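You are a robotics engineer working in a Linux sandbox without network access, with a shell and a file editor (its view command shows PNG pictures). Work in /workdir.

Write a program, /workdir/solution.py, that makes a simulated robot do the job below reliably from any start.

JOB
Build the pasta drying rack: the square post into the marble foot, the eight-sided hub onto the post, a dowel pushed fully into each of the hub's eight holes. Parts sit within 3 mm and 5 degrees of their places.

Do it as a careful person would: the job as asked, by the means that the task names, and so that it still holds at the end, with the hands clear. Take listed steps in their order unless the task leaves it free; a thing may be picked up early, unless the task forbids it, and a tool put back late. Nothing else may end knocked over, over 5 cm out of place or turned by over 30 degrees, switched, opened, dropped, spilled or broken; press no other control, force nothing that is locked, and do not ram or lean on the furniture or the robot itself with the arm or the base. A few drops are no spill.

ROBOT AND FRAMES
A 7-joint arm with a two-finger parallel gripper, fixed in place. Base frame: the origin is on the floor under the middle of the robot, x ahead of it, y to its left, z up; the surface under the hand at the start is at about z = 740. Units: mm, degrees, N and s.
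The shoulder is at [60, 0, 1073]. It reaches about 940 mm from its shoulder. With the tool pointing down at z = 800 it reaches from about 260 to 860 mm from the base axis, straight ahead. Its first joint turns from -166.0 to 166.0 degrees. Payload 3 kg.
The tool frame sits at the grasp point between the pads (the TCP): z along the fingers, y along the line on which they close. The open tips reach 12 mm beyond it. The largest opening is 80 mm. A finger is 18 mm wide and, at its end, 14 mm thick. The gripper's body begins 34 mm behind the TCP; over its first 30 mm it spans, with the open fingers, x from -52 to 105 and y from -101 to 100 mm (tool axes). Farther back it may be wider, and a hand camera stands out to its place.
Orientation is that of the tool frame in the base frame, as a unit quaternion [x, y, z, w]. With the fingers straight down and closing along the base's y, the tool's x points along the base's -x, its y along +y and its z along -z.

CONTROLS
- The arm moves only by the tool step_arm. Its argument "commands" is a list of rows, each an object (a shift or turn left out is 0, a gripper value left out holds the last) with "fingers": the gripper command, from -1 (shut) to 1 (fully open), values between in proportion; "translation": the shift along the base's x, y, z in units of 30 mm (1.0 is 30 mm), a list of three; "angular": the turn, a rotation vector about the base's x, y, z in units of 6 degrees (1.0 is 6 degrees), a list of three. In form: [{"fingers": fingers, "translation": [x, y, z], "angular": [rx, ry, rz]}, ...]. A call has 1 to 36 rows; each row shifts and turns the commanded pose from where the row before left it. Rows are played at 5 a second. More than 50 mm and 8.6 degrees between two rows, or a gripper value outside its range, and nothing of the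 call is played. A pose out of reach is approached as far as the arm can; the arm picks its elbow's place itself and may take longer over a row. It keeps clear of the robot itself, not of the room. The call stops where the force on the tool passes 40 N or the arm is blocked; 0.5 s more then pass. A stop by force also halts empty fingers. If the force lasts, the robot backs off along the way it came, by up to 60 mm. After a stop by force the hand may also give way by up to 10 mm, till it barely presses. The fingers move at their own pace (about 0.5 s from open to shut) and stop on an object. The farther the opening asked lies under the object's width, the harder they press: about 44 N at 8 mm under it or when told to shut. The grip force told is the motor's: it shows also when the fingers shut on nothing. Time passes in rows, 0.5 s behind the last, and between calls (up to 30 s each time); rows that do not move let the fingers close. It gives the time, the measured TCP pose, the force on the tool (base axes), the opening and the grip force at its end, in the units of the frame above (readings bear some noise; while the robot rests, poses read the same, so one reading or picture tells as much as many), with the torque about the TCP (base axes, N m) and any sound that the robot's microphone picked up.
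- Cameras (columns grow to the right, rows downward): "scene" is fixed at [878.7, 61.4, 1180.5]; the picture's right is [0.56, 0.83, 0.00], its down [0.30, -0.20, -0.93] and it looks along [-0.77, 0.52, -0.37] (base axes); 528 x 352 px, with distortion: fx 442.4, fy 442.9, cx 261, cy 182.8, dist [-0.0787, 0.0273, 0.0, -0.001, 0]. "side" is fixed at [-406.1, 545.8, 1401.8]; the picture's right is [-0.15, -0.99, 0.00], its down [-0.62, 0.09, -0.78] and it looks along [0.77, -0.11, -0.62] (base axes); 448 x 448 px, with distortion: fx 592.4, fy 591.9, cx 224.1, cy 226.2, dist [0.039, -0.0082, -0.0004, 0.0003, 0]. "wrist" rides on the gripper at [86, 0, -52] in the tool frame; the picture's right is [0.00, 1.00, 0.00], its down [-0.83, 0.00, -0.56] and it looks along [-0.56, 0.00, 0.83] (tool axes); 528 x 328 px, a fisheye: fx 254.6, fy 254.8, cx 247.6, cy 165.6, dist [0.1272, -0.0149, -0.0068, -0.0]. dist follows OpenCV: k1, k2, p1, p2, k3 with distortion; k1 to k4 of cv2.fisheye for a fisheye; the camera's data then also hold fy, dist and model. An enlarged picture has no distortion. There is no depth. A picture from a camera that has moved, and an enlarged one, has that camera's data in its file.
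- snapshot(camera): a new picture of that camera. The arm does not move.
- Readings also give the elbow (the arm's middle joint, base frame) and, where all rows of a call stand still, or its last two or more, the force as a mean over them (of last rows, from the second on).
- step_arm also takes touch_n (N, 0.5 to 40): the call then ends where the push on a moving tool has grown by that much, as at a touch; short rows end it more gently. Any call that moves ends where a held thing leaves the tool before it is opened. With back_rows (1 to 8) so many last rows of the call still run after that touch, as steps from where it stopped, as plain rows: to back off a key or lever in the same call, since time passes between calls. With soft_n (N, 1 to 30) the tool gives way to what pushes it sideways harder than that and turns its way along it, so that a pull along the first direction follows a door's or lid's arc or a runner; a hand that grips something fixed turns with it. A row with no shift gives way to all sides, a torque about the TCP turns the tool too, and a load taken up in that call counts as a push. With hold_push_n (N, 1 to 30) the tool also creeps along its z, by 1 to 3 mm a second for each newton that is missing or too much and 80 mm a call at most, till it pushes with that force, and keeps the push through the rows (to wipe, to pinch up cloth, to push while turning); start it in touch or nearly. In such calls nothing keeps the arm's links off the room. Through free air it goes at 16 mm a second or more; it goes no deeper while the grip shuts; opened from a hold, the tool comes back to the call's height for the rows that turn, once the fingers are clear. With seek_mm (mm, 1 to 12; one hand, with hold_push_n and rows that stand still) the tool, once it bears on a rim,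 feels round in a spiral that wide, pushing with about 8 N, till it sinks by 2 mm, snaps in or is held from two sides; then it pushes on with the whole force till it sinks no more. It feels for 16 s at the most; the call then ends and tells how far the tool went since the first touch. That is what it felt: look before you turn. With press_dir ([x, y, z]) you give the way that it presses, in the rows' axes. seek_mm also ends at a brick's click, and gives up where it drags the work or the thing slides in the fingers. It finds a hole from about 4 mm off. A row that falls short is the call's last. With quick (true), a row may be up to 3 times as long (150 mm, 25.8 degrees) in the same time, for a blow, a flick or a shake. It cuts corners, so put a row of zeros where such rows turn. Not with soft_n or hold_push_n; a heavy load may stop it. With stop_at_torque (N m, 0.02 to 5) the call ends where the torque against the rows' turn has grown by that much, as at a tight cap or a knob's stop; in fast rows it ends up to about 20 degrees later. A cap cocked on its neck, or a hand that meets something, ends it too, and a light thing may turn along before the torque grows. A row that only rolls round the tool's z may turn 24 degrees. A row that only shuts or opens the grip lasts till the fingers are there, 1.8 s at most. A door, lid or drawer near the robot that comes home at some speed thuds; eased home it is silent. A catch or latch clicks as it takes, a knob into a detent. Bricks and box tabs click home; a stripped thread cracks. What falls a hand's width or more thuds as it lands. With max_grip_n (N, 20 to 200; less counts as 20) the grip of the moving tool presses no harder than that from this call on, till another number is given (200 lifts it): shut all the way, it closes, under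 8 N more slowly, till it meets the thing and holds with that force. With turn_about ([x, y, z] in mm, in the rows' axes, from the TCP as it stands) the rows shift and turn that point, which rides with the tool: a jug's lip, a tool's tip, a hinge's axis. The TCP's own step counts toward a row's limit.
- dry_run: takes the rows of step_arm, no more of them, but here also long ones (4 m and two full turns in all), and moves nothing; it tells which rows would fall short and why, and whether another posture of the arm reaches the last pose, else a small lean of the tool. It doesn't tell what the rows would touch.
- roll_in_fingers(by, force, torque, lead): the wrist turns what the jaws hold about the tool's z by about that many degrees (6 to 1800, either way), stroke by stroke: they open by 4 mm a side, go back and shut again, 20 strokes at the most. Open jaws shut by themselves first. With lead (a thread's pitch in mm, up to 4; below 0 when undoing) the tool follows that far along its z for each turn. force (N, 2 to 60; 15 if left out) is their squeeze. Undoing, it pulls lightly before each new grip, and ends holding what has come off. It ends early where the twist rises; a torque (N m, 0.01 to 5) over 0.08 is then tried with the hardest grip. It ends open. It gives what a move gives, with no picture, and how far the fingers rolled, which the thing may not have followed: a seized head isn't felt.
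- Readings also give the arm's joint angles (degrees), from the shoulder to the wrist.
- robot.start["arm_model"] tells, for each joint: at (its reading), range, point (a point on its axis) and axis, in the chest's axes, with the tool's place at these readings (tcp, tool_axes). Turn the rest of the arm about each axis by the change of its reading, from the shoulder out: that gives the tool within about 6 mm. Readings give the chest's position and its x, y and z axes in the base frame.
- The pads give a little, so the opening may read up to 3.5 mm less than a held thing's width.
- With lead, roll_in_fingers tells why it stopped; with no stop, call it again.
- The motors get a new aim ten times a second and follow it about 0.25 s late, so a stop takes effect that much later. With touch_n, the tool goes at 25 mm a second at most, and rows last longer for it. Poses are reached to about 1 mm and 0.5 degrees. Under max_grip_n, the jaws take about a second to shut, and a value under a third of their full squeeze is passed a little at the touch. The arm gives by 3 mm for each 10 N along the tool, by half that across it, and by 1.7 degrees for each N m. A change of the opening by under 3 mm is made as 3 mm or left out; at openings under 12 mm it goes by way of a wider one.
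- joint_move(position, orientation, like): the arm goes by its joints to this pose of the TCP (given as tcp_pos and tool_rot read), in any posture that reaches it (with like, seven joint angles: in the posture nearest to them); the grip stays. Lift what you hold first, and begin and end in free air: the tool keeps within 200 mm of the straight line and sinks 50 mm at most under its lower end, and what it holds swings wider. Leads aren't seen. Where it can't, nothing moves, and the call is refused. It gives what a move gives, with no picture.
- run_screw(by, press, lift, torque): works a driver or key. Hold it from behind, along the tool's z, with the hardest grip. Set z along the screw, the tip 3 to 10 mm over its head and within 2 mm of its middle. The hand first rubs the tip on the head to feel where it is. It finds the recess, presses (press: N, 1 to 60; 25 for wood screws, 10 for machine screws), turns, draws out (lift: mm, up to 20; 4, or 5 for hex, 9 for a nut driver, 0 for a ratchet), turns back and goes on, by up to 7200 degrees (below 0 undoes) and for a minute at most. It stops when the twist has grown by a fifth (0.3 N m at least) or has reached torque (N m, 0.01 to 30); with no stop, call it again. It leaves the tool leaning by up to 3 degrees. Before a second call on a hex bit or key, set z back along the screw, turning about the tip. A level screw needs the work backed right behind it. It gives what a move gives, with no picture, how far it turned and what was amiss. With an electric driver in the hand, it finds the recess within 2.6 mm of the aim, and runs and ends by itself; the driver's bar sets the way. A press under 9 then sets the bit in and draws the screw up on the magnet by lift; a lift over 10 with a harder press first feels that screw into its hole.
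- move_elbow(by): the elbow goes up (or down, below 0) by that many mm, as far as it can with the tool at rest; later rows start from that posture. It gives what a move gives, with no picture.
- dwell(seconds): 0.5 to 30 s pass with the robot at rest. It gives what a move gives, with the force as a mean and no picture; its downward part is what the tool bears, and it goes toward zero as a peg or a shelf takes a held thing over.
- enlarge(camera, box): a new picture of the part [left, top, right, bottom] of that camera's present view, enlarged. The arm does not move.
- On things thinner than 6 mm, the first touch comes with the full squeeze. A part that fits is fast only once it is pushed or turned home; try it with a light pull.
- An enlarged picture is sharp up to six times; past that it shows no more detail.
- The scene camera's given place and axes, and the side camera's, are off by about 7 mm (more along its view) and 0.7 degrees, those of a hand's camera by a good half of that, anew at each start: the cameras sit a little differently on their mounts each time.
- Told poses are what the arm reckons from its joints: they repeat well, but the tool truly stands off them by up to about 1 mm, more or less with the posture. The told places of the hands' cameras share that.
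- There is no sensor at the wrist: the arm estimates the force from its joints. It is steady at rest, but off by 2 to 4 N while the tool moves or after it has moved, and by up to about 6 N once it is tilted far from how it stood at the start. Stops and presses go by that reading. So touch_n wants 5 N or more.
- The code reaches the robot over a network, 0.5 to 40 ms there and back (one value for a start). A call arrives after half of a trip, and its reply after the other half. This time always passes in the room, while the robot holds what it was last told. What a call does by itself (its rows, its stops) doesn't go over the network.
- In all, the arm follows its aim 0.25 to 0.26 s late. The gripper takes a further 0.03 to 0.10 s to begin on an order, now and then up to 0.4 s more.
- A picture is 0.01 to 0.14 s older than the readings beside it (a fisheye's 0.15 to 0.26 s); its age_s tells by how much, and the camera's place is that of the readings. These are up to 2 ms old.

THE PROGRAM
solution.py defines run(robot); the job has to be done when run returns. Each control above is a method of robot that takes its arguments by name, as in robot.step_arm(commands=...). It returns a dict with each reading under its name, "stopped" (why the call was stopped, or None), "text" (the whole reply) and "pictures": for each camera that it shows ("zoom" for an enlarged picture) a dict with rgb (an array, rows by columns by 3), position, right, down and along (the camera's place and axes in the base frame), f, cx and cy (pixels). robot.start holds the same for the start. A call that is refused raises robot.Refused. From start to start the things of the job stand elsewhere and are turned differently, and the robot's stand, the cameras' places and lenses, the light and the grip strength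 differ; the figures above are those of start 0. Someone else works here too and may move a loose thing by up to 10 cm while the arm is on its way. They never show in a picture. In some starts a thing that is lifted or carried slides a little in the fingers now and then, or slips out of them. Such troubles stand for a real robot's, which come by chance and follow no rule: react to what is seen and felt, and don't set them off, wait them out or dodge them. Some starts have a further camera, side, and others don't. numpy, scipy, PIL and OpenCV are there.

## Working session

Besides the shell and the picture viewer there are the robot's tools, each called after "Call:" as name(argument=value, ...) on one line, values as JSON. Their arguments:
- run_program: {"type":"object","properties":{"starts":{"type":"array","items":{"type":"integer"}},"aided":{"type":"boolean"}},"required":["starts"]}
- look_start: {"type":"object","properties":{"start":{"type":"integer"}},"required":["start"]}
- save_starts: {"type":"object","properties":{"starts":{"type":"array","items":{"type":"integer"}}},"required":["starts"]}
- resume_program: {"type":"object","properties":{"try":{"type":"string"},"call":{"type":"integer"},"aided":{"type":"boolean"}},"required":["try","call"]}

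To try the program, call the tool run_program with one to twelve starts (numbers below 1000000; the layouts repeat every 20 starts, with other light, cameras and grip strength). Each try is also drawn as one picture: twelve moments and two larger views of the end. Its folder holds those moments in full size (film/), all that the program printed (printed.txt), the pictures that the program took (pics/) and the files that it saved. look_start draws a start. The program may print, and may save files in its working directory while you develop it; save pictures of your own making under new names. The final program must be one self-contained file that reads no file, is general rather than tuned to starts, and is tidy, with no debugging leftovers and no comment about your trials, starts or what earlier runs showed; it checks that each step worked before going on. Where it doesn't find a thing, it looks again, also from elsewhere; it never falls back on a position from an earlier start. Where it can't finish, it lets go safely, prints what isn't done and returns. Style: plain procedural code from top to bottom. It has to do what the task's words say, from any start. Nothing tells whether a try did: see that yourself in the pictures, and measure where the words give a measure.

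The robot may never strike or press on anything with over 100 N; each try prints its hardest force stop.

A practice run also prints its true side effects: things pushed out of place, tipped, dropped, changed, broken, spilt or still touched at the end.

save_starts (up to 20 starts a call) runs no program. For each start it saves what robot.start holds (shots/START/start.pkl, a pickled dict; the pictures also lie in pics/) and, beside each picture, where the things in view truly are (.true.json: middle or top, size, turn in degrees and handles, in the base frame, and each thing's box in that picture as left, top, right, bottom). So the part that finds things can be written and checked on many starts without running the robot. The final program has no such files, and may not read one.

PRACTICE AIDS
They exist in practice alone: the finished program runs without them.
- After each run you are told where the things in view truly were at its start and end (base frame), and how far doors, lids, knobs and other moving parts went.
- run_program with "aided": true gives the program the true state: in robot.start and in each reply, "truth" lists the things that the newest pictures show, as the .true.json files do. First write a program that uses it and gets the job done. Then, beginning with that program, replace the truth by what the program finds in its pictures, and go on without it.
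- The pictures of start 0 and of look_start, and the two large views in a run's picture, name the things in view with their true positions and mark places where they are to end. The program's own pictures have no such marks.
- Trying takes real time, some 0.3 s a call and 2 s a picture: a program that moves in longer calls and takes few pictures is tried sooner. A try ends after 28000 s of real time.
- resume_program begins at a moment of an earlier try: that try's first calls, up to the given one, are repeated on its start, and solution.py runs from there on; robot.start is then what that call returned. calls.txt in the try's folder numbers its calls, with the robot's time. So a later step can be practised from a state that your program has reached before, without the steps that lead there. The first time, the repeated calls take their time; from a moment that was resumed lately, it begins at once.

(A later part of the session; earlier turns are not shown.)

Call:
run_program(starts=[40,41,42,43,44,45,46,47,48,49], aided=false)

```text
start 40: the program ran to its end; ended at 716 s after 482 calls; force stops 0; side effects: none; picture: runs/030_start40/film.png
truly, at the start (base frame, mm): marble foot middle [235.0, 616.0, 767.0], turned -130.0 degrees; square post middle [430.0, 653.0, 752.0], turned -49.0 degrees; eight-sided hub middle [97.0, 537.0, 779.0], turned 43.0 degrees; dowel middle [259.0, 375.0, 758.0], turned 38.0 degrees; dowel middle [286.0, 395.0, 758.0], turned 38.0 degrees; dowel middle [313.0, 416.0, 758.0], turned 38.0 degrees; dowel middle [340.0, 437.0, 758.0], turned 38.0 degrees; dowel middle [367.0, 458.0, 758.0], turned 38.0 degrees; dowel middle [394.0, 479.0, 758.0], turned 38.0 degrees; dowel middle [421.0, 499.0, 758.0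], turned 38.0 degrees; dowel middle [448.0, 520.0, 758.0], turned 38.0 degrees; dowel rest middle [354.0, 448.0, 749.0], turned -52.0 degrees; whey pan middle [474.0, 290.0, 751.0], turned 45.0 degrees
truly, at the end (base frame, mm): marble foot middle [235.0, 616.0, 767.0], turned -130.0 degrees; square post middle [235.0, 616.0, 866.0], turned 140.0 degrees; eight-sided hub middle [235.0, 616.0, 997.0], turned 50.0 degrees; dowel middle [244.0, 518.0, 996.0], turned 114.0 degrees; dowel middle [310.0, 553.0, 995.0], turned 68.0 degrees; dowel middle [172.0, 541.0, 995.0], turned -23.0 degrees; dowel middle [333.0, 625.0, 996.0], turned 113.0 degrees; dowel middle [298.0, 691.0, 996.0], turned 146.0 degrees; dowel middle [137.0, 607.0, 995.0], turned -70.0 degrees; dowel middle [226.0, 714.0, 996.0], turned -14.0 degrees; dowel middle [160.0, 679.0, 995.0], turned -115.0 degrees
truly, parts that move: brown mailer right inner wall turns from 90 (shut) to 0 (open) degrees: 0 at the start, 0 to 0 on the way, 0 at the end; brown mailer right wall top turns from 90 (shut) to 0 (open) degrees: 0 at the start, 0 to 0 on the way, 0 at the end; brown mailer right outer wall turns from 90 (shut) to 0 (open) degrees: -0 at the start, -0 to -0 on the way, -0 at the end; brown mailer right back ear turns from 90 (shut) to 0 (open) degrees: 0 at the start, 0 to 0 on the way, 0 at the end; brown mailer right lid wing turns from 90 (shut) to 0 (open) degrees: 0 at the start, 0 to 0 on the way, 0 at the end; brown mailer right front ear turns from 90 (shut) to 0 (open) degrees: -0 at the start, -0 to -0 on the way, -0 at the end
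The rack is built.

start 41: the program ran to its end; ended at 746 s after 499 calls; force stops 0; side effects: none; picture: runs/030_start41/film.png
truly, at the start (base frame, mm): marble foot middle [455.0, 578.0, 767.0], turned -48.0 degrees; square post middle [573.0, 650.0, 752.0], turned -47.0 degrees; eight-sided hub middle [300.0, 498.0, 779.0], turned -73.0 degrees; dowel middle [463.0, 301.0, 758.0], turned 39.0 degrees; dowel middle [489.0, 323.0, 758.0], turned 39.0 degrees; dowel middle [516.0, 344.0, 758.0], turned 39.0 degrees; dowel middle [542.0, 365.0, 758.0], turned 39.0 degrees; dowel middle [569.0, 386.0, 758.0], turned 39.0 degrees; dowel middle [596.0, 408.0, 758.0], turned 39.0 degrees; dowel middle [622.0, 429.0, 758.0], turned 39.0 degrees; dowel middle [649.0, 450.0, 758.0], turned 39.0 degrees; brown mailer right front ear middle [162.0, 613.0, 741.0], turned to -0.0 degrees (shut 90.0, open 0.0); brown mailer front wall middle [75.0, 698.0, 741.0], turned to 0.0 degrees (shut 90.0, open 0.0); brown mailer right outer wall middle [227.0, 670.0, 741.0], turned to -0.0 degrees (shut 90.0, open 0.0); brown mailer right wall top middle [250.0, 647.0, 741.0], turned to 0.0 degrees (shut 90.0, open 0.0); brown mailer right inner wall middle [273.0, 624.0, 741.0], turned to 0.0 degrees (shut 90.0, open 0.0)
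truly, at the end (base frame, mm): marble foot middle [454.0, 578.0, 767.0], turned -48.0 degrees; square post middle [454.0, 578.0, 866.0], turned 132.0 degrees; eight-sided hub middle [454.0, 578.0, 997.0], turned -48.0 degrees; dowel middle [449.0, 480.0, 996.0], turned 24.0 degrees; dowel middle [520.0, 505.0, 995.0], turned 57.0 degrees; dowel middle [552.0, 574.0, 996.0], turned 92.0 degrees; dowel middle [381.0, 512.0, 995.0], turned -32.0 degrees; dowel middle [526.0, 645.0, 996.0], turned 138.0 degrees; dowel middle [356.0, 583.0, 995.0], turned -78.0 degrees; dowel middle [458.0, 676.0, 995.0], turned -20.0 degrees; dowel middle [388.0, 651.0, 995.0], turned -126.0 degrees
truly, parts that move: brown mailer right front ear turns from 90 (shut) to 0 (open) degrees: -0 at the start, -0 to -0 on the way, -0 at the end; brown mailer front wall turns from 90 (shut) to 0 (open) degrees: 0 at the start, 0 to 0 on the way, 0 at the end; brown mailer right outer wall turns from 90 (shut) to 0 (open) degrees: -0 at the start, -0 to -0 on the way, -0 at the end; brown mailer right wall top turns from 90 (shut) to 0 (open) degrees: 0 at the start, 0 to 0 on the way, 0 at the end; brown mailer right inner wall turns from 90 (shut) to 0 (open) degrees: 0 at the start, 0 to 0 on the way, 0 at the end; brown mailer right back ear turns from 90 (shut) to 0 (open) degrees: 0 at the start, 0 to 0 on the way, 0 at the end; brown mailer right lid wing turns from 90 (shut) to 0 (open) degrees: 0 at the start, 0 to 0 on the way, 0 at the end
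The rack is built.

start 42: the program ran to its end; ended at 721 s after 476 calls; force stops 0; side effects: none; picture: runs/030_start42/film.png
truly, at the start (base frame, mm): marble foot middle [277.0, 652.0, 767.0], turned 37.0 degrees; square post middle [382.0, 741.0, 752.0], turned -46.0 degrees; eight-sided hub middle [103.0, 591.0, 779.0], turned 20.0 degrees; dowel middle [287.0, 365.0, 758.0], turned 45.0 degrees; dowel middle [311.0, 389.0, 758.0], turned 45.0 degrees; dowel middle [335.0, 413.0, 758.0], turned 45.0 degrees; dowel middle [359.0, 437.0, 758.0], turned 45.0 degrees; dowel middle [383.0, 461.0, 758.0], turned 45.0 degrees; dowel middle [407.0, 485.0, 758.0], turned 45.0 degrees; dowel middle [431.0, 509.0, 758.0], turned 45.0 degrees; dowel middle [455.0, 533.0, 758.0], turned 45.0 degrees; brown mailer right front ear middle [-15.0, 719.0, 741.0], turned to -0.0 degrees (shut 90.0, open 0.0); brown mailer right inner wall middle [96.0, 730.0, 741.0], turned to 0.0 degrees (shut 90.0, open 0.0); brown mailer right wall top middle [74.0, 753.0, 741.0], turned to 0.0 degrees (shut 90.0, open 0.0)
truly, at the end (base frame, mm): marble foot middle [279.0, 653.0, 767.0], turned 35.0 degrees; square post middle [279.0, 653.0, 866.0], turned 125.0 degrees; eight-sided hub middle [279.0, 653.0, 997.0], turned 35.0 degrees; dowel middle [263.0, 556.0, 995.0], turned 7.0 degrees; dowel middle [336.0, 573.0, 995.0], turned 51.0 degrees; dowel middle [376.0, 636.0, 996.0], turned 98.0 degrees; dowel middle [199.0, 597.0, 995.0], turned -39.0 degrees; dowel middle [360.0, 709.0, 995.0], turned 129.0 degrees; dowel middle [295.0, 750.0, 995.0], turned -175.0 degrees; dowel middle [182.0, 669.0, 995.0], turned -87.0 degrees; dowel middle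 [222.0, 733.0, 996.0], turned 9.0 degrees
truly, parts that move: brown mailer right front ear turns from 90 (shut) to 0 (open) degrees: -0 at the start, -0 to -0 on the way, -0 at the end; brown mailer right inner wall turns from 90 (shut) to 0 (open) degrees: 0 at the start, 0 to 0 on the way, 0 at the end; brown mailer right wall top turns from 90 (shut) to 0 (open) degrees: 0 at the start, 0 to 0 on the way, 0 at the end; brown mailer right outer wall turns from 90 (shut) to 0 (open) degrees: -0 at the start, -0 to -0 on the way, -0 at the end; brown mailer right back ear turns from 90 (shut) to 0 (open) degrees: 0 at the start, 0 to 0 on the way, 0 at the end; brown mailer right lid wing turns from 90 (shut) to 0 (open) degrees: 0 at the start, 0 to 0 on the way, 0 at the end
The rack is built.

start 43: the program ran to its end; ended at 719 s after 466 calls; force stops 0; side effects: none; picture: runs/030_start43/film.png
truly, at the start (base frame, mm): marble foot middle [260.0, 627.0, 767.0], turned -54.0 degrees; square post middle [423.0, 699.0, 752.0], turned -38.0 degrees; eight-sided hub middle [214.0, 457.0, 779.0], turned 139.0 degrees; dowel middle [314.0, 346.0, 758.0], turned 48.0 degrees; dowel middle [337.0, 371.0, 758.0], turned 48.0 degrees; dowel middle [360.0, 397.0, 758.0], turned 48.0 degrees; dowel middle [383.0, 422.0, 758.0], turned 48.0 degrees; dowel middle [406.0, 447.0, 758.0], turned 48.0 degrees; dowel middle [429.0, 472.0, 758.0], turned 48.0 degrees; dowel middle [452.0, 497.0, 758.0], turned 48.0 degrees; dowel middle [475.0, 522.0, 758.0], turned 48.0 degrees; dowel rest middle [395.0, 435.0, 749.0], turned -42.0 degrees; whey pan middle [544.0, 290.0, 751.0], turned 45.0 degrees
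truly, at the end (base frame, mm): marble foot middle [260.0, 627.0, 767.0], turned -54.0 degrees; square post middle [260.0, 627.0, 866.0], turned 36.0 degrees; eight-sided hub middle [260.0, 627.0, 997.0], turned 126.0 degrees; dowel middle [318.0, 548.0, 995.0], turned 49.0 degrees; dowel middle [245.0, 530.0, 995.0], turned 6.0 degrees; dowel middle [357.0, 612.0, 995.0], turned 96.0 degrees; dowel middle [181.0, 569.0, 995.0], turned -40.0 degrees; dowel middle [339.0, 685.0, 996.0], turned 132.0 degrees; dowel middle [275.0, 724.0, 995.0], turned -173.0 degrees; dowel middle [163.0, 643.0, 995.0], turned -86.0 degrees; dowel middle [202.0, 707.0, 996.0], turned -125.0 degrees
truly, parts that move: brown mailer right inner wall turns from 90 (shut) to 0 (open) degrees: 0 at the start, 0 to 0 on the way, 0 at the end; brown mailer right wall top turns from 90 (shut) to 0 (open) degrees: 0 at the start, 0 to 0 on the way, 0 at the end; brown mailer right outer wall turns from 90 (shut) to 0 (open) degrees: -0 at the start, -0 to -0 on the way, -0 at the end; brown mailer right back ear turns from 90 (shut) to 0 (open) degrees: 0 at the start, 0 to 0 on the way, 0 at the end; brown mailer right front ear turns from 90 (shut) to 0 (open) degrees: -0 at the start, -0 to -0 on the way, -0 at the end; brown mailer right lid wing turns from 90 (shut) to 0 (open) degrees: 0 at the start, 0 to 0 on the way, 0 at the end
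The rack is built.

start 44: the program ran to its end; ended at 718 s after 486 calls; force stops 0; side effects: none; picture: runs/030_start44/film.png
truly, at the start (base frame, mm): marble foot middle [303.0, 599.0, 767.0], turned -31.0 degrees; square post middle [501.0, 587.0, 752.0], turned -40.0 degrees; eight-sided hub middle [252.0, 417.0, 779.0], turned -48.0 degrees; dowel middle [370.0, 290.0, 758.0], turned 45.0 degrees; dowel middle [394.0, 315.0, 758.0], turned 45.0 degrees; dowel middle [418.0, 339.0, 758.0], turned 45.0 degrees; dowel middle [442.0, 363.0, 758.0], turned 45.0 degrees; dowel middle [466.0, 387.0, 758.0], turned 45.0 degrees; dowel middle [490.0, 411.0, 758.0], turned 45.0 degrees; dowel middle [514.0, 435.0, 758.0], turned 45.0 degrees; dowel middle [538.0, 459.0, 758.0], turned 45.0 degrees; dowel rest middle [455.0, 375.0, 749.0], turned -45.0 degrees; whey pan middle [580.0, 255.0, 751.0], turned 45.0 degrees
truly, at the end (base frame, mm): marble foot middle [302.0, 599.0, 767.0], turned -30.0 degrees; square post middle [302.0, 599.0, 866.0], turned 150.0 degrees; eight-sided hub middle [302.0, 599.0, 997.0], turned -30.0 degrees; dowel middle [327.0, 504.0, 996.0], turned 132.0 degrees; dowel middle [387.0, 549.0, 995.0], turned 75.0 degrees; dowel middle [252.0, 515.0, 995.0], turned -16.0 degrees; dowel middle [397.0, 624.0, 995.0], turned 120.0 degrees; dowel middle [352.0, 684.0, 995.0], turned 163.0 degrees; dowel middle [207.0, 574.0, 995.0], turned -62.0 degrees; dowel middle [278.0, 694.0, 995.0], turned -150.0 degrees; dowel middle [218.0, 650.0, 996.0], turned -102.0 degrees
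truly, parts that move: brown mailer right inner wall turns from 90 (shut) to 0 (open) degrees: 0 at the start, 0 to 0 on the way, 0 at the end; brown mailer right wall top turns from 90 (shut) to 0 (open) degrees: 0 at the start, 0 to 0 on the way, 0 at the end; brown mailer right front ear turns from 90 (shut) to 0 (open) degrees: -0 at the start, -0 to -0 on the way, -0 at the end; brown mailer right outer wall turns from 90 (shut) to 0 (open) degrees: -0 at the start, -0 to -0 on the way, -0 at the end; brown mailer right back ear turns from 90 (shut) to 0 (open) degrees: 0 at the start, 0 to 0 on the way, 0 at the end; brown mailer right lid wing turns from 90 (shut) to 0 (open) degrees: 0 at the start, 0 to 0 on the way, 0 at the end
The rack is built.

start 45: the program ran to its end; ended at 716 s after 488 calls; force stops 0; side effects: none; picture: runs/030_start45/film.png
truly, at the start (base frame, mm): marble foot middle [269.0, 630.0, 767.0], turned -46.0 degrees; square post middle [410.0, 722.0, 752.0], turned -43.0 degrees; eight-sided hub middle [247.0, 443.0, 779.0], turned 138.0 degrees; dowel middle [371.0, 337.0, 758.0], turned 49.0 degrees; dowel middle [393.0, 362.0, 758.0], turned 49.0 degrees; dowel middle [416.0, 388.0, 758.0], turned 49.0 degrees; dowel middle [438.0, 414.0, 758.0], turned 49.0 degrees; dowel middle [460.0, 440.0, 758.0], turned 49.0 degrees; dowel middle [482.0, 465.0, 758.0], turned 49.0 degrees; dowel middle [504.0, 491.0, 758.0], turned 49.0 degrees; dowel middle [526.0, 517.0, 758.0], turned 49.0 degrees; brown mailer right front ear middle [20.0, 684.0, 741.0], turned to -0.0 degrees (shut 90.0, open 0.0); brown mailer right inner wall middle [131.0, 695.0, 741.0], turned to 0.0 degrees (shut 90.0, open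 0.0); brown mailer right wall top middle [109.0, 717.0, 741.0], turned to 0.0 degrees (shut 90.0, open 0.0)
truly, at the end (base frame, mm): marble foot middle [269.0, 630.0, 767.0], turned -47.0 degrees; square post middle [269.0, 630.0, 866.0], turned 43.0 degrees; eight-sided hub middle [268.0, 630.0, 997.0], turned 133.0 degrees; dowel middle [336.0, 559.0, 995.0], turned 59.0 degrees; dowel middle [266.0, 532.0, 995.0], turned 13.0 degrees; dowel middle [367.0, 627.0, 995.0], turned 105.0 degrees; dowel middle [197.0, 563.0, 995.0], turned -31.0 degrees; dowel middle [340.0, 697.0, 996.0], turned 138.0 degrees; dowel middle [272.0, 728.0, 995.0], turned -165.0 degrees; dowel middle [170.0, 633.0, 995.0], turned -77.0 degrees; dowel middle [201.0, 701.0, 996.0], turned -117.0 degrees
truly, parts that move: brown mailer right front ear turns from 90 (shut) to 0 (open) degrees: -0 at the start, -0 to -0 on the way, -0 at the end; brown mailer right inner wall turns from 90 (shut) to 0 (open) degrees: 0 at the start, 0 to 0 on the way, 0 at the end; brown mailer right wall top turns from 90 (shut) to 0 (open) degrees: 0 at the start, 0 to 0 on the way, 0 at the end; brown mailer right outer wall turns from 90 (shut) to 0 (open) degrees: -0 at the start, -0 to -0 on the way, -0 at the end; brown mailer right back ear turns from 90 (shut) to 0 (open) degrees: 0 at the start, 0 to 0 on the way, 0 at the end; brown mailer right lid wing turns from 90 (shut) to 0 (open) degrees: 0 at the start, 0 to 0 on the way, 0 at the end
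The rack is built.

start 46: the program ran to its end; ended at 824 s after 563 calls; force stops 0; side effects: none; picture: runs/030_start46/film.png
truly, at the start (base frame, mm): marble foot middle [370.0, 541.0, 767.0], turned -50.0 degrees; square post middle [541.0, 615.0, 752.0], turned -50.0 degrees; eight-sided hub middle [217.0, 461.0, 779.0], turned -98.0 degrees; dowel middle [394.0, 262.0, 758.0], turned 47.0 degrees; dowel middle [417.0, 287.0, 758.0], turned 47.0 degrees; dowel middle [440.0, 311.0, 758.0], turned 47.0 degrees; dowel middle [463.0, 336.0, 758.0], turned 47.0 degrees; dowel middle [486.0, 361.0, 758.0], turned 47.0 degrees; dowel middle [509.0, 386.0, 758.0], turned 47.0 degrees; dowel middle [533.0, 411.0, 758.0], turned 47.0 degrees; dowel middle [556.0, 436.0, 758.0], turned 47.0 degrees; brown mailer right front ear middle [91.0, 613.0, 741.0], turned to -0.0 degrees (shut 90.0, open 0.0); brown mailer right inner wall middle [202.0, 624.0, 741.0], turned to 0.0 degrees (shut 90.0, open 0.0); brown mailer right wall top middle [180.0, 647.0, 741.0], turned to 0.0 degrees (shut 90.0, open 0.0); brown mailer right outer wall middle [157.0, 670.0, 741.0], turned to -0.0 degrees (shut 90.0, open 0.0); dowel rest middle [475.0, 349.0, 749.0], turned -43.0 degrees
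truly, at the end (base frame, mm): marble foot middle [370.0, 541.0, 767.0], turned -50.0 degrees; square post middle [370.0, 542.0, 866.0], turned 130.0 degrees; eight-sided hub middle [370.0, 542.0, 997.0], turned -140.0 degrees; dowel middle [360.0, 444.0, 996.0], turned 16.0 degrees; dowel middle [432.0, 466.0, 995.0], turned 55.0 degrees; dowel middle [468.0, 532.0, 995.0], turned 101.0 degrees; dowel middle [294.0, 479.0, 995.0], turned -37.0 degrees; dowel middle [445.0, 604.0, 995.0], turned 144.0 degrees; dowel middle [379.0, 639.0, 996.0], turned -47.0 degrees; dowel middle [272.0, 551.0, 995.0], turned -81.0 degrees; dowel middle [307.0, 617.0, 995.0], turned -128.0 degrees
truly, parts that move: brown mailer right front ear turns from 90 (shut) to 0 (open) degrees: -0 at the start, -0 to -0 on the way, -0 at the end; brown mailer right inner wall turns from 90 (shut) to 0 (open) degrees: 0 at the start, 0 to 0 on the way, 0 at the end; brown mailer right wall top turns from 90 (shut) to 0 (open) degrees: 0 at the start, 0 to 0 on the way, 0 at the end; brown mailer right outer wall turns from 90 (shut) to 0 (open) degrees: -0 at the start, -0 to -0 on the way, -0 at the end; brown mailer right back ear turns from 90 (shut) to 0 (open) degrees: 0 at the start, 0 to 0 on the way, 0 at the end; brown mailer right lid wing turns from 90 (shut) to 0 (open) degrees: 0 at the start, 0 to 0 on the way, 0 at the end
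Trouble: the post slipped out of the fingers.
The rack is built.

start 47: the program ran to its end; ended at 729 s after 490 calls; force stops 0; side effects: none; picture: runs/030_start47/film.png
truly, at the start (base frame, mm): marble foot middle [319.0, 624.0, 767.0], turned -51.0 degrees; square post middle [479.0, 655.0, 752.0], turned -47.0 degrees; eight-sided hub middle [207.0, 510.0, 779.0], turned -52.0 degrees; dowel middle [312.0, 362.0, 758.0], turned 37.0 degrees; dowel middle [339.0, 382.0, 758.0], turned 37.0 degrees; dowel middle [367.0, 403.0, 758.0], turned 37.0 degrees; dowel middle [394.0, 423.0, 758.0], turned 37.0 degrees; dowel middle [421.0, 444.0, 758.0], turned 37.0 degrees; dowel middle [448.0, 464.0, 758.0], turned 37.0 degrees; dowel middle [475.0, 485.0, 758.0], turned 37.0 degrees; dowel middle [502.0, 505.0, 758.0], turned 37.0 degrees; dowel rest middle [408.0, 434.0, 749.0], turned -53.0 degrees; whey pan middle [544.0, 290.0, 751.0], turned 45.0 degrees; curd mould middle [615.0, 148.0, 773.0], turned 45.0 degrees
truly, at the end (base frame, mm): marble foot middle [319.0, 624.0, 767.0], turned -51.0 degrees; square post middle [319.0, 624.0, 866.0], turned 129.0 degrees; eight-sided hub middle [319.0, 624.0, 997.0], turned -51.0 degrees; dowel middle [308.0, 527.0, 996.0], turned 13.0 degrees; dowel middle [380.0, 548.0, 995.0], turned 53.0 degrees; dowel middle [416.0, 614.0, 995.0], turned 100.0 degrees; dowel middle [243.0, 562.0, 995.0], turned -36.0 degrees; dowel middle [395.0, 686.0, 995.0], turned 133.0 degrees; dowel middle [221.0, 635.0, 995.0], turned -80.0 degrees; dowel middle [329.0, 722.0, 996.0], turned -26.0 degrees; dowel middle [257.0, 700.0, 995.0], turned -125.0 degrees
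truly, parts that move: brown mailer right inner wall turns from 90 (shut) to 0 (open) degrees: 0 at the start, 0 to 0 on the way, 0 at the end; brown mailer right wall top turns from 90 (shut) to 0 (open) degrees: 0 at the start, 0 to 0 on the way, 0 at the end; brown mailer right outer wall turns from 90 (shut) to 0 (open) degrees: -0 at the start, -0 to -0 on the way, -0 at the end; brown mailer right back ear turns from 90 (shut) to 0 (open) degrees: 0 at the start, 0 to 0 on the way, 0 at the end; brown mailer right front ear turns from 90 (shut) to 0 (open) degrees: -0 at the start, -0 to -0 on the way, -0 at the end; brown mailer right lid wing turns from 90 (shut) to 0 (open) degrees: 0 at the start, 0 to 0 on the way, 0 at the end
The rack is built.

start 48: the program ran to its end; ended at 682 s after 457 calls; force stops 0; side effects: none; picture: runs/030_start48/film.png
truly, at the start (base frame, mm): marble foot middle [324.0, 492.0, 767.0], turned -38.0 degrees; square post middle [474.0, 523.0, 752.0], turned -38.0 degrees; eight-sided hub middle [152.0, 403.0, 779.0], turned 20.0 degrees; dowel middle [350.0, 213.0, 758.0], turned 43.0 degrees; dowel middle [375.0, 236.0, 758.0], turned 43.0 degrees; dowel middle [399.0, 259.0, 758.0], turned 43.0 degrees; dowel middle [424.0, 283.0, 758.0], turned 43.0 degrees; dowel middle [449.0, 306.0, 758.0], turned 43.0 degrees; dowel middle [474.0, 329.0, 758.0], turned 43.0 degrees; dowel middle [498.0, 353.0, 758.0], turned 43.0 degrees; dowel middle [523.0, 376.0, 758.0], turned 43.0 degrees; dowel rest middle [437.0, 295.0, 749.0], turned -47.0 degrees; spice box middle [279.0, 682.0, 749.0], turned -45.0 degrees; brown mailer right inner wall middle [132.0, 554.0, 741.0], turned to 0.0 degrees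 (shut 90.0, open 0.0); whey pan middle [544.0, 148.0, 751.0], turned 45.0 degrees; brown mailer right wall top middle [109.0, 576.0, 741.0], turned to 0.0 degrees (shut 90.0, open 0.0)
truly, at the end (base frame, mm): marble foot middle [324.0, 492.0, 767.0], turned -38.0 degrees; square post middle [324.0, 492.0, 866.0], turned 142.0 degrees; eight-sided hub middle [324.0, 492.0, 997.0], turned -38.0 degrees; dowel middle [336.0, 395.0, 996.0], turned 13.0 degrees; dowel middle [401.0, 431.0, 995.0], turned 68.0 degrees; dowel middle [264.0, 415.0, 995.0], turned -22.0 degrees; dowel middle [421.0, 504.0, 996.0], turned 115.0 degrees; dowel middle [384.0, 569.0, 996.0], turned 160.0 degrees; dowel middle [227.0, 480.0, 995.0], turned -68.0 degrees; dowel middle [312.0, 589.0, 996.0], turned -154.0 degrees; dowel middle [247.0, 552.0, 995.0], turned -111.0 degrees
truly, parts that move: brown mailer right inner wall turns from 90 (shut) to 0 (open) degrees: 0 at the start, 0 to 0 on the way, 0 at the end; brown mailer right wall top turns from 90 (shut) to 0 (open) degrees: 0 at the start, 0 to 0 on the way, 0 at the end; brown mailer right outer wall turns from 90 (shut) to 0 (open) degrees: -0 at the start, -0 to -0 on the way, -0 at the end; brown mailer right back ear turns from 90 (shut) to 0 (open) degrees: 0 at the start, 0 to 0 on the way, 0 at the end; brown mailer right lid wing turns from 90 (shut) to 0 (open) degrees: 0 at the start, 0 to 0 on the way, 0 at the end
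The rack is built.

start 49: the program ran to its end; ended at 1487 s after 1080 calls; force stops 0; side effects: none; picture: runs/030_start49/film.png
truly, at the start (base frame, mm): marble foot middle [380.0, 639.0, 767.0], turned -45.0 degrees; square post middle [531.0, 705.0, 752.0], turned -42.0 degrees; eight-sided hub middle [215.0, 576.0, 779.0], turned -58.0 degrees; dowel middle [389.0, 377.0, 758.0], turned 49.0 degrees; dowel middle [411.0, 402.0, 758.0], turned 49.0 degrees; dowel middle [434.0, 428.0, 758.0], turned 49.0 degrees; dowel middle [456.0, 453.0, 758.0], turned 49.0 degrees; dowel middle [478.0, 479.0, 758.0], turned 49.0 degrees; dowel middle [501.0, 504.0, 758.0], turned 49.0 degrees; dowel middle [523.0, 530.0, 758.0], turned 49.0 degrees; dowel middle [546.0, 555.0, 758.0], turned 49.0 degrees; dowel rest middle [468.0, 467.0, 749.0], turned -41.0 degrees; whey pan middle [615.0, 290.0, 751.0], turned 45.0 degrees; curd mould middle [686.0, 148.0, 773.0], turned 45.0 degrees; brown mailer right inner wall middle [202.0, 695.0, 741.0], turned to 0.0 degrees (shut 90.0, open 0.0)
truly, at the end (base frame, mm): marble foot middle [405.0, 688.0, 767.0], turned -44.0 degrees; square post middle [405.0, 688.0, 866.0], turned 136.0 degrees; eight-sided hub middle [404.0, 688.0, 997.0], turned -44.0 degrees; dowel middle [510.0, 305.0, 755.0], turned -147.0 degrees; dowel middle [508.0, 296.0, 746.0], turned 36.0 degrees; dowel middle [406.0, 589.0, 995.0], turned 18.0 degrees; dowel middle [474.0, 618.0, 995.0], turned 61.0 degrees; dowel middle [503.0, 689.0, 995.0], turned 95.0 degrees; dowel middle [335.0, 618.0, 995.0], turned -28.0 degrees; dowel middle [306.0, 685.0, 995.0], turned -72.0 degrees; dowel middle [334.0, 756.0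, 996.0], turned 28.0 degrees; dowel rest middle [481.0, 477.0, 749.0], turned -39.0 degrees
truly, parts that move: brown mailer right inner wall turns from 90 (shut) to 0 (open) degrees: 0 at the start, 0 to 0 on the way, 0 at the end; brown mailer right wall top turns from 90 (shut) to 0 (open) degrees: 0 at the start, 0 to 0 on the way, 0 at the end; brown mailer right outer wall turns from 90 (shut) to 0 (open) degrees: -0 at the start, -0 to -0 on the way, -0 at the end; brown mailer right back ear turns from 90 (shut) to 0 (open) degrees: 0 at the start, 0 to 0 on the way, 0 at the end; brown mailer right front ear turns from 90 (shut) to 0 (open) degrees: -0 at the start, -0 to -0 on the way, -0 at the end; brown mailer right lid wing turns from 90 (shut) to 0 (open) degrees: 0 at the start, 0 to 0 on the way, 0 at the end
Trouble: the foot isn't where it was.
Trouble: the hand didn't get where it should.
Trouble: the dowels don't lie as they seem to.
Trouble: the dowels don't lie as they seem to.
Trouble: the dowels don't lie as they seem to.
Trouble: the dowels don't lie as they seem to.
Trouble: the hand didn't get where it should.
Not done: no dowel in 2 of the holes.
```

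```bash
cd /workdir; grep -n "TROUBLE\|PUSH\|holes\|NUDGED\|== " runs/030_start49/log.txt | cut -c1-250 | sed "s/'_run_module_as_main', '_run_code', '<module>', //" | head -120
```

```text
1:[0 0s] == survey cpu 0
26:[45 52s] == pick_post cpu 4
32:[63 86s] == stand_post cpu 5
35:[69 97s] !! TROUBLE the foot isn't where it was ['<module>', 'run', 'run', 'build', 'stand_post', 'look_at_socket', 'measure'] q 0.25 d025
36:[69 97s] == survey cpu 5
42:[83 113s] == stand_post cpu 7
52:[107 152s] == pick_hub cpu 8
58:[121 175s] == mount_hub cpu 8
65:[144 210s] == pick_dowel cpu 8
70:[160 242s] == insert_dowel 2 cpu 9
74:[183 274s]   PUSH hole 2 dir 72 len 56 pitch -171 roll -12 from [ 0.5 -0.1  1.4] f0 -0.1 1:-0.3 4:0.3 7:0.5 10:0.8 13:1.3 16:0.8 19:0.8 22:0.7 25:0.9 27:2.3 29:5.9 -> True q [ 70.  47.   2.  60. -15.  67. -59.]
75:[186 280s] == pick_dowel cpu 9
80:[202 309s] == insert_dowel 3 cpu 10
84:[225 345s]   PUSH hole 3 dir 117 len 55 pitch -8 roll -0 from [1.2 0.1 1.6] f0 1.7 1:-0.6 4:-0.3 7:-1.4 10:-1.0 13:-1.1 16:-0.9 19:-1.3 23:-1.5 26:-1.0 27:1.9 29:4.5 -> True q [ 68.  37.   2.  74. -10.  66.  73.]
85:[228 351s] == pick_dowel cpu 10
90:[244 382s] == insert_dowel 4 cpu 11
94:[265 415s]   PUSH hole 4 dir 162 len 54 pitch -8 roll -1 from [0.9 0.2 2.1] f0 0.9 1:-0.2 4:-0.0 7:-0.5 9:-0.4 13:-1.2 16:-1.0 19:-1.0 22:-1.0 24:1.8 26:4.7 -> True q [66. 27.  1. 92. -5. 54. 23.]
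95:[268 420s] == pick_dowel cpu 11
100:[284 450s] == insert_dowel 7 cpu 12
105:[308 479s]   PUSH hole 7 dir -63 len 55 pitch -12 roll -24 from [ 0.5 -0.3  1.9] f0 1.8 1:0.1 3:3.0 7:-0.9 10:0.1 13:0.7 16:0.8 18:1.1 21:1.1 22:4.0 25:4.1 -> True q [  47.   44.   13.   68.   16.   56. -136.]
106:[311 484s] == pick_dowel cpu 12
111:[327 513s] == insert_dowel 6 cpu 13
114:[349 544s]   PUSH hole 6 dir -108 len 54 pitch -8 roll 0 from [1.  0.1 1.8] f0 0.5 1:0.1 4:0.8 6:2.2 10:2.1 13:2.6 16:3.2 19:1.6 22:1.8 25:1.2 26:4.1 28:5.7 30:6.8 -> True q [ 55.  41.   3.  68.   6.  70. -80.]
115:[352 549s] == pick_dowel cpu 13
120:[368 577s] == insert_dowel 5 cpu 14
124:[390 607s]   PUSH hole 5 dir -153 len 54 pitch -8 roll 0 from [ 0.9 -0.5  2.3] f0 0.1 1:0.7 4:0.9 7:1.2 9:1.2 13:1.0 16:0.8 19:1.2 21:1.7 25:2.2 26:6.3 -> True q [ 59.  28.   1.  90.   4.  55. -33.]
125:[393 612s] == pick_dowel cpu 14
129:[408 639s]   NUDGED [ 21.01 -18.53  -0.07] start [345.  468.4 772.3] z[-0.003, 0.003, -1.0] x-41.2
132:[420 659s]   NUDGED [ 20.55 -18.    -0.12] start [366.  450.4 771.7] z[-0.015, 0.013, -1.0] x-41.1
135:[432 679s]   NUDGED [ 21.29 -18.56  -0.57] start [386.7 433.2 772.4] z[-0.003, 0.002, -1.0] x-41.5
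140:[449 706s]   NUDGED [ 21.19 -18.82  -3.4 ] start [408.8 414.1 779.1] z[-0.089, 0.079, -0.993] x-41.6
145:[460 723s] !! TROUBLE the hand didn't get where it should ['run', 'run', 'build', 'pick_dowel', 'nudge', 'move'] q 0.99 d087 d088
146:[460 723s] == survey cpu 17
149:[466 732s] == inspect_rack cpu 17
160:[485 736s]   holes {2: 24.4, 3: 22.4, 4: 22.4, 7: 20.6, 6: 22.1, 5: 22.2}
177:[504 743s] == pick_dowel cpu 21
183:[524 780s]   NUDGED [ 19.03 -19.    -2.62] start [430.5 396.3 775.8] z[-0.068, 0.068, -0.995] x-45.0
188:[541 807s]   NUDGED [ 18.09 -20.33  -2.29] start [449.8 377.5 774. ] z[-0.056, 0.062, -0.996] x-48.3
194:[557 832s]   NUDGED [ 0. -0. -0.] start [455.5 374.3 760.4] z[-0.003, 0.003, -1.0] x-52.3
198:[568 848s]   NUDGED [ 0. -0. -0.] start [455.3 375.  759.7] z[-0.002, 0.002, -1.0] x-52.3
202:[579 864s]   NUDGED [ 0. -0. -0.] start [455.7 374.3 760.2] z[-0.003, 0.004, -1.0] x-52.3
203:[579 864s] !! TROUBLE the dowels don't lie as they seem to ['run', 'run', 'build', 'pick_dowel'] q 0.97 d139 d140
204:[579 864s] == survey cpu 24
207:[585 874s] == inspect_rack cpu 24
218:[604 877s]   holes {2: 24.4, 3: 22.4, 4: 22.3, 7: 20.6, 6: 21.9, 5: 21.3}
237:[625 885s] == pick_dowel cpu 28
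242:[639 911s]   NUDGED [ 0. -0.  0.] start [456.2 374.7 760.3] z[-0.003, 0.004, -1.0] x-52.5
246:[650 928s]   NUDGED [ 0. -0. -0.] start [455.9 375.1 760.1] z[-0.002, 0.002, -1.0] x-52.5
250:[661 944s]   NUDGED [ 0. -0. -0.] start [456.1 375.1 760. ] z[-0.003, 0.004, -1.0] x-52.7
254:[672 960s]   NUDGED [ 0. -0. -0.] start [456.9 375.1 760.2] z[-0.003, 0.004, -1.0] x-52.9
258:[683 977s]   NUDGED [ 0. -0. -0.] start [457.6 375.7 760.2] z[-0.003, 0.004, -1.0] x-53.2
262:[694 993s]   NUDGED [ 0. -0. -0.] start [457.7 376.  760.3] z[-0.003, 0.003, -1.0] x-53.3
266:[705 1010s]   NUDGED [ 0. -0. -0.] start [457.9 375.8 760.4] z[-0.004, 0.005, -1.0] x-53.4
270:[716 1026s]   NUDGED [ 0. -0. -0.] start [457.7 376.5 759.7] z[-0.01, 0.013, -1.0] x-53.5
271:[716 1026s] !! TROUBLE the dowels don't lie as they seem to ['run', 'run', 'build', 'pick_dowel'] q 0.92 d193 d194
272:[716 1026s] == survey cpu 32
275:[722 1036s] == inspect_rack cpu 32
286:[741 1039s]   holes {2: 23.8, 3: 22.5, 4: 22.0, 7: 20.8, 6: 22.0, 5: 21.6}
292:[749 1046s] == pick_dowel cpu 35
299:[768 1079s]   NUDGED [ 0. -0. -0.] start [457.9 376.1 759.8] z[-0.002, 0.003, -1.0] x-53.5
303:[779 1096s]   NUDGED [ 0. -0. -0.] start [458.4 375.4 760.6] z[-0.004, 0.005, -1.0] x-53.5
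307:[790 1112s]   NUDGED [ 0. -0. -0.] start [458.1 375.9 760.2] z[-0.003, 0.004, -1.0] x-53.4
311:[801 1128s]   NUDGED [ 0. -0. -0.] start [458.  375.6 760.5] z[-0.002, 0.003, -1.0] x-53.5
315:[812 1145s]   NUDGED [ 0. -0. -0.] start [457.9 376.2 759.7] z[-0.002, 0.002, -1.0] x-53.5
319:[823 1161s]   NUDGED [ 0. -0. -0.] start [458.  376.  760.1] z[-0.002, 0.003, -1.0] x-53.5
323:[834 1177s]   NUDGED [ 0. -0. -0.] start [458.  375.9 760.1] z[-0.002, 0.003, -1.0] x-53.5
324:[834 1177s] !! TROUBLE the dowels don't lie as they seem to ['run', 'run', 'build', 'pick_dowel'] q 0.98 d234 d235
325:[834 1177s] == survey cpu 38
328:[840 1187s] == inspect_rack cpu 38
339:[859 1190s]   holes {2: 23.9, 3: 22.4, 4: 22.1, 7: 20.8, 6: 22.1, 5: 21.8}
347:[869 1198s] == pick_dowel cpu 42
354:[888 1231s]   NUDGED [ 0. -0. -0.] start [457.7 376.6 759.7] z[-0.002, 0.003, -1.0] x-53.5
358:[899 1248s]   NUDGED [ 0. -0. -0.] start [458.1 375.8 760.4] z[-0.003, 0.004, -1.0] x-53.5
362:[910 1264s]   NUDGED [ 0. -0. -0.] start [458.  376.2 760. ] z[-0.002, 0.003, -1.0] x-53.5
366:[921 1281s]   NUDGED [ 0. -0. -0.] start [457.8 376.  759.8] z[-0.003, 0.004, -1.0] x-53.5
370:[932 1297s]   NUDGED [ 0. -0. -0.] start [457.7 376.1 759.8] z[-0.003, 0.004, -1.0] x-53.5
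374:[943 1314s]   NUDGED [ 0. -0. -0.] start [458.1 376.1 759.9] z[-0.003, 0.004, -1.0] x-53.5
378:[954 1330s]   NUDGED [ 0. -0. -0.] start [457.9 376.4 759.8] z[-0.003, 0.004, -1.0] x-53.5
379:[954 1330s] !! TROUBLE the dowels don't lie as they seem to ['run', 'run', 'build', 'pick_dowel'] q 0.96 d277 d278
380:[954 1330s] == survey cpu 46
383:[960 1340s] == inspect_rack cpu 46
394:[979 1343s]   holes {2: 24.7, 3: 22.9, 4: 22.1, 7: 20.4, 6: 21.4, 5: 21.2}
413:[1000 1351s] == pick_dowel cpu 50
417:[1015 1381s]   NUDGED [ 21.26 -17.74   0.11] start [335.  453.7 770.8] z[-0.002, 0.002, -1.0] x-40.0
420:[1027 1402s]   NUDGED [ 21.65 -18.15  -0.09] start [355.1 435.2 772.5] z[-0.003, 0.002, -1.0] x-39.4
423:[1039 1422s]   NUDGED [ 21.07 -17.29  -0.09] start [376.5 417.6 771.8] z[-0.001, 0.001, -1.0] x-39.1
426:[1051 1442s]   NUDGED [ 21.9  -17.81  -0.05] start [397.2 400.8 772.7] z[-0.006, 0.005, -1.0] x-38.6
429:[1063 1462s]   NUDGED [ 21.84 -17.45  -0.21] start [419.  384.5 771.8] z[-0.006, 0.004, -1.0] x-38.7
434:[1077 1483s] !! TROUBLE the hand didn't get where it should ['run', 'build', 'pick_dowel', 'nudge', 'steer', 'move'] q 0.97 d329 d330
435:[1077 1483s] == let_go cpu 54
```

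View /workdir/runs/030_start49/film.png

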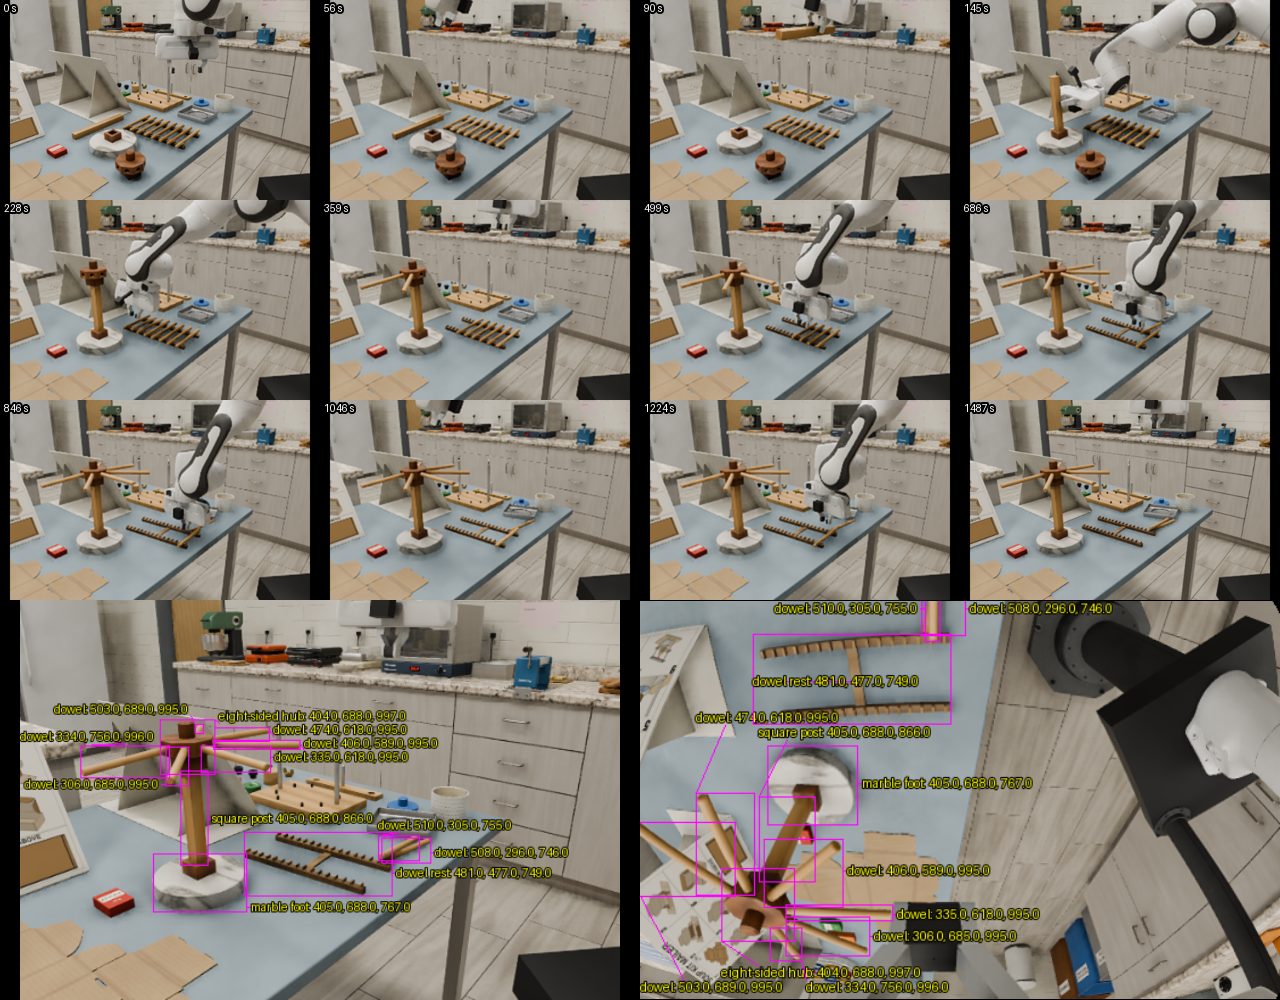

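```bash
cd /workdir && grep -H "TROUBLE.*isn't where it was\|TROUBLE.*nowhere" runs/0[12]*/log.txt runs/030*/log.txt | sed "s/'_run_module_as_main', //; s/'_run_code', //; s/'<module>', //; s/runs.//; s/.log.txt//" | cut -c1-200 | head -50; python3 - <<'E'
import json,glob,numpy as np
for s in range(20):
    for f in glob.glob(f'shots/{s}/pics/*scene.true.json')+glob.glob(f'shots/{s}/*scene.true.json'):
        d=json.load(open(f))
        d=d if isinstance(d,list) else d.get('things',d)
        for t in d:
            if 'foot' in t['name']:
                c=np.array(t.get('centre',t.get('middle')));print(s,c,round(np.hypot(c[0]-60,c[1])),end=' | ')
        break
E
cat t7.py | head -40; cat lib.py
```

```text
018_start2:[69 89s] !! TROUBLE the post isn't where it was ['run', 'run', 'build', 'pick_post', 'close_in']
018_start3:[603 910s] !! TROUBLE the hub isn't where it was ['run', 'run', 'build', 'inspect_rack', 'measure']
018_start3:[622 928s] !! TROUBLE the hub isn't where it was ['run', 'run', 'build', 'inspect_rack', 'measure']
018_start3:[664 978s] !! TROUBLE the dowel isn't where it was ['run', 'run', 'build', 'pick_dowel', 'close_in']
018_start3:[740 1050s] !! TROUBLE the dowel isn't where it was ['run', 'run', 'build', 'pick_dowel', 'close_in']
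023_start17:[73 88s] !! TROUBLE the foot isn't where it was ['run', 'run', 'build', 'stand_post', 'look_at_socket', 'measure'] q 0.19 d033
023_start17:[364 455s] !! TROUBLE the post isn't where it was ['run', 'run', 'build', 'mount_hub', 'look_at_post_top'] q 0.10 d070 d071
024_start20:[129 131s] !! TROUBLE the post is nowhere to be seen ['run', 'run', 'survey', 'find'] q -0.12 d073
024_start20:[177 166s] !! TROUBLE the post is nowhere to be seen ['run', 'run', 'survey', 'find'] q -0.33 d101
024_start20:[225 198s] !! TROUBLE the post is nowhere to be seen ['run', 'run', 'survey', 'find'] q -0.21 d129
024_start20:[273 231s] !! TROUBLE the post is nowhere to be seen ['run', 'run', 'survey', 'find'] q -0.32 d157
024_start20:[321 265s] !! TROUBLE the post is nowhere to be seen ['run', 'run', 'survey', 'find'] q -0.33 d185
024_start32:[111 120s] !! TROUBLE the foot is nowhere to be seen ['run', 'run', 'survey', 'find'] q 0.44 d053
024_start32:[154 150s] !! TROUBLE the foot is nowhere to be seen ['run', 'run', 'survey', 'find'] q 0.45 d076
024_start32:[200 180s] !! TROUBLE the foot is nowhere to be seen ['run', 'run', 'survey', 'find'] q 0.45 d102
024_start32:[242 212s] !! TROUBLE the foot is nowhere to be seen ['run', 'run', 'survey', 'find'] q 0.44 d124
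024_start32:[283 242s] !! TROUBLE the foot is nowhere to be seen ['run', 'run', 'survey', 'find'] q 0.43 d145
025_start20:[174 163s] !! TROUBLE the post isn't where it was ['run', 'run', 'build', 'pick_post', 'close_in'] q -0.30 d057 d058
025_start20:[227 205s] !! TROUBLE the post isn't where it was ['run', 'run', 'build', 'pick_post', 'close_in'] q -0.30 d094 d095
025_start20:[285 247s] !! TROUBLE the post isn't where it was ['run', 'run', 'build', 'pick_post', 'close_in'] q -0.45 d136 d137
025_start20:[338 289s] !! TROUBLE the post isn't where it was ['run', 'run', 'build', 'pick_post', 'close_in'] q -0.44 d173 d174
025_start20:[397 331s] !! TROUBLE the post isn't where it was ['run', 'run', 'build', 'pick_post', 'close_in'] q -0.31 d216 d217
025_start20:[451 373s] !! TROUBLE the post isn't where it was ['run', 'run', 'build', 'pick_post', 'close_in'] q -0.63 d254 d255
026_start20:[213 218s] !! TROUBLE the foot isn't where it was ['run', 'run', 'build', 'stand_post', 'look_at_socket', 'measure'] q 0.00 d066
026_start20:[237 246s] !! TROUBLE the foot is nowhere to be seen ['run', 'run', 'first_survey', 'survey', 'find'] q 0.25 d070
026_start20:[265 283s] !! TROUBLE the foot is nowhere to be seen ['run', 'run', 'first_survey', 'survey', 'find'] q 0.40 d074
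026_start20:[434 365s] !! TROUBLE the post isn't where it was ['run', 'run', 'build', 'pick_post', 'close_in'] q -0.58 d202 d203
026_start20:[510 433s] !! TROUBLE the post is nowhere to be seen ['run', 'run', 'first_survey', 'survey', 'find'] q 0.39 d238 d239 d240 d241 d242 d243
026_start20:[585 505s] !! TROUBLE the post is nowhere to be seen ['run', 'run', 'first_survey', 'survey', 'find'] q 0.43 d278 d279 d280 d281 d282 d283
028_start33:[51 64s] !! TROUBLE the post isn't where it was ['run', 'run', 'build', 'pick_post', 'close_in'] q -0.42 d023 d024
030_start49:[69 97s] !! TROUBLE the foot isn't where it was ['run', 'run', 'build', 'stand_post', 'look_at_socket', 'measure'] q 0.25 d025
0 [235. 616. 767.] 640 | 1 [455. 578. 767.] 700 | 2 [277. 652. 767.] 687 | 3 [260. 627. 767.] 658 | 4 [303. 599. 767.] 646 | 5 [269. 630. 767.] 664 | 6 [370. 541. 767.] 624 | 7 [319. 624. 767.] 676 | 8 [324. 492. 767.] 558 | 9 [380. 639. 767.] 715 | 10 [309. 564. 767.] 617 | 11 [186. 573. 767.] 587 | 12 [261. 665. 767.] 695 | 13 [388. 641. 767.] 720 | 14 [306. 636. 767.] 682 | 15 [340. 675. 767.] 731 | 16 [259. 593. 767.] 625 | 17 [320. 555. 767.] 613 | 18 [353. 679. 767.] 740 | 19 [413. 609. 767.] 704 | from t4 import *
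import multiprocessing as mp
def one(i):
    arm,scene,card,pu,pv=world(i);t0=time.time();scene.filled={};scene.tried=[]
    try: p=plan_post_grip(arm,scene)
    except Trouble as e: return '%d %s'%(i,e)
    dt=time.time()-t0
    corners,hj,gap=way_up(arm,scene,p.path[0],p.joints,40,None,p.inward)
    g1=cardgap(arm,scene,card,straight(p.path[0],p.path[1],10)+straight(p.path[1],p.path[2],10),p.joints,40)
    g0=cardgap(arm,scene,card,straight(p.path[0],corners[0],20)+straight(*corners,20),p.joints,40)
    own=hand_clearance(p.grip,40,None,obstacles(scene,scene.post),740)
    scene.post=None;load=SimpleNamespace(part=POST,held=p.held);grip=p.grip;held=p.held
    L=shifted(grip,Z*40);c2,hj2,gap2=way_up(arm,scene,L,p.joints,24,load,p.inward)
    g2=cardgap(arm,scene,card,straight(grip,L,10)+straight(L,c2[0],10)+straight(*c2,20),p.joints,24,load)
    k,q=plan_standing(arm,scene,held);low=in_socket(scene.foot,k)@inverse(held)
    return ' '.join(map(str,(i,'lean %.0f tilt %.0f len %.0f depth %.0f'%(np.degrees(np.arcsin(abs(grip[2,1]))),np.degrees(np.arcsin(held[2,2])),120-inverse(held)[2,3],place(held,Z*inverse(held)[2,3])[2]),'tail %+d'%np.sign(grip[:3,0]@V),'v %.0f'%(grip[:3,3]@V-pv),'stretch %.0f'%stretch_left(arm,grip),'own %.1f up %.0f %.0f card'%(own,gap,gap2),g0,g1,g2,'q',p.joints.round(),'hi',hj.round(),hj2.round(),'stand',q.round(),'dir %.0f'%wrap(azimuth(low[:3,2])-azimuth(-toward_robot(arm,low))),cardgap(arm,scene,card,[shifted(low,Z*z) for z in range(0,300,30)],q,24),'%.1fs'%dt)))
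if __name__=='__main__':
    with mp.Pool(2) as p:
        for s in p.map(one,range(20)): print(s)
import glob
exec(''.join(open(f).read() for f in sorted(glob.glob('/workdir/src/[1-8]*.py')))+open('/workdir/dbg.py').read())
D.dir='tmp/o/'
```

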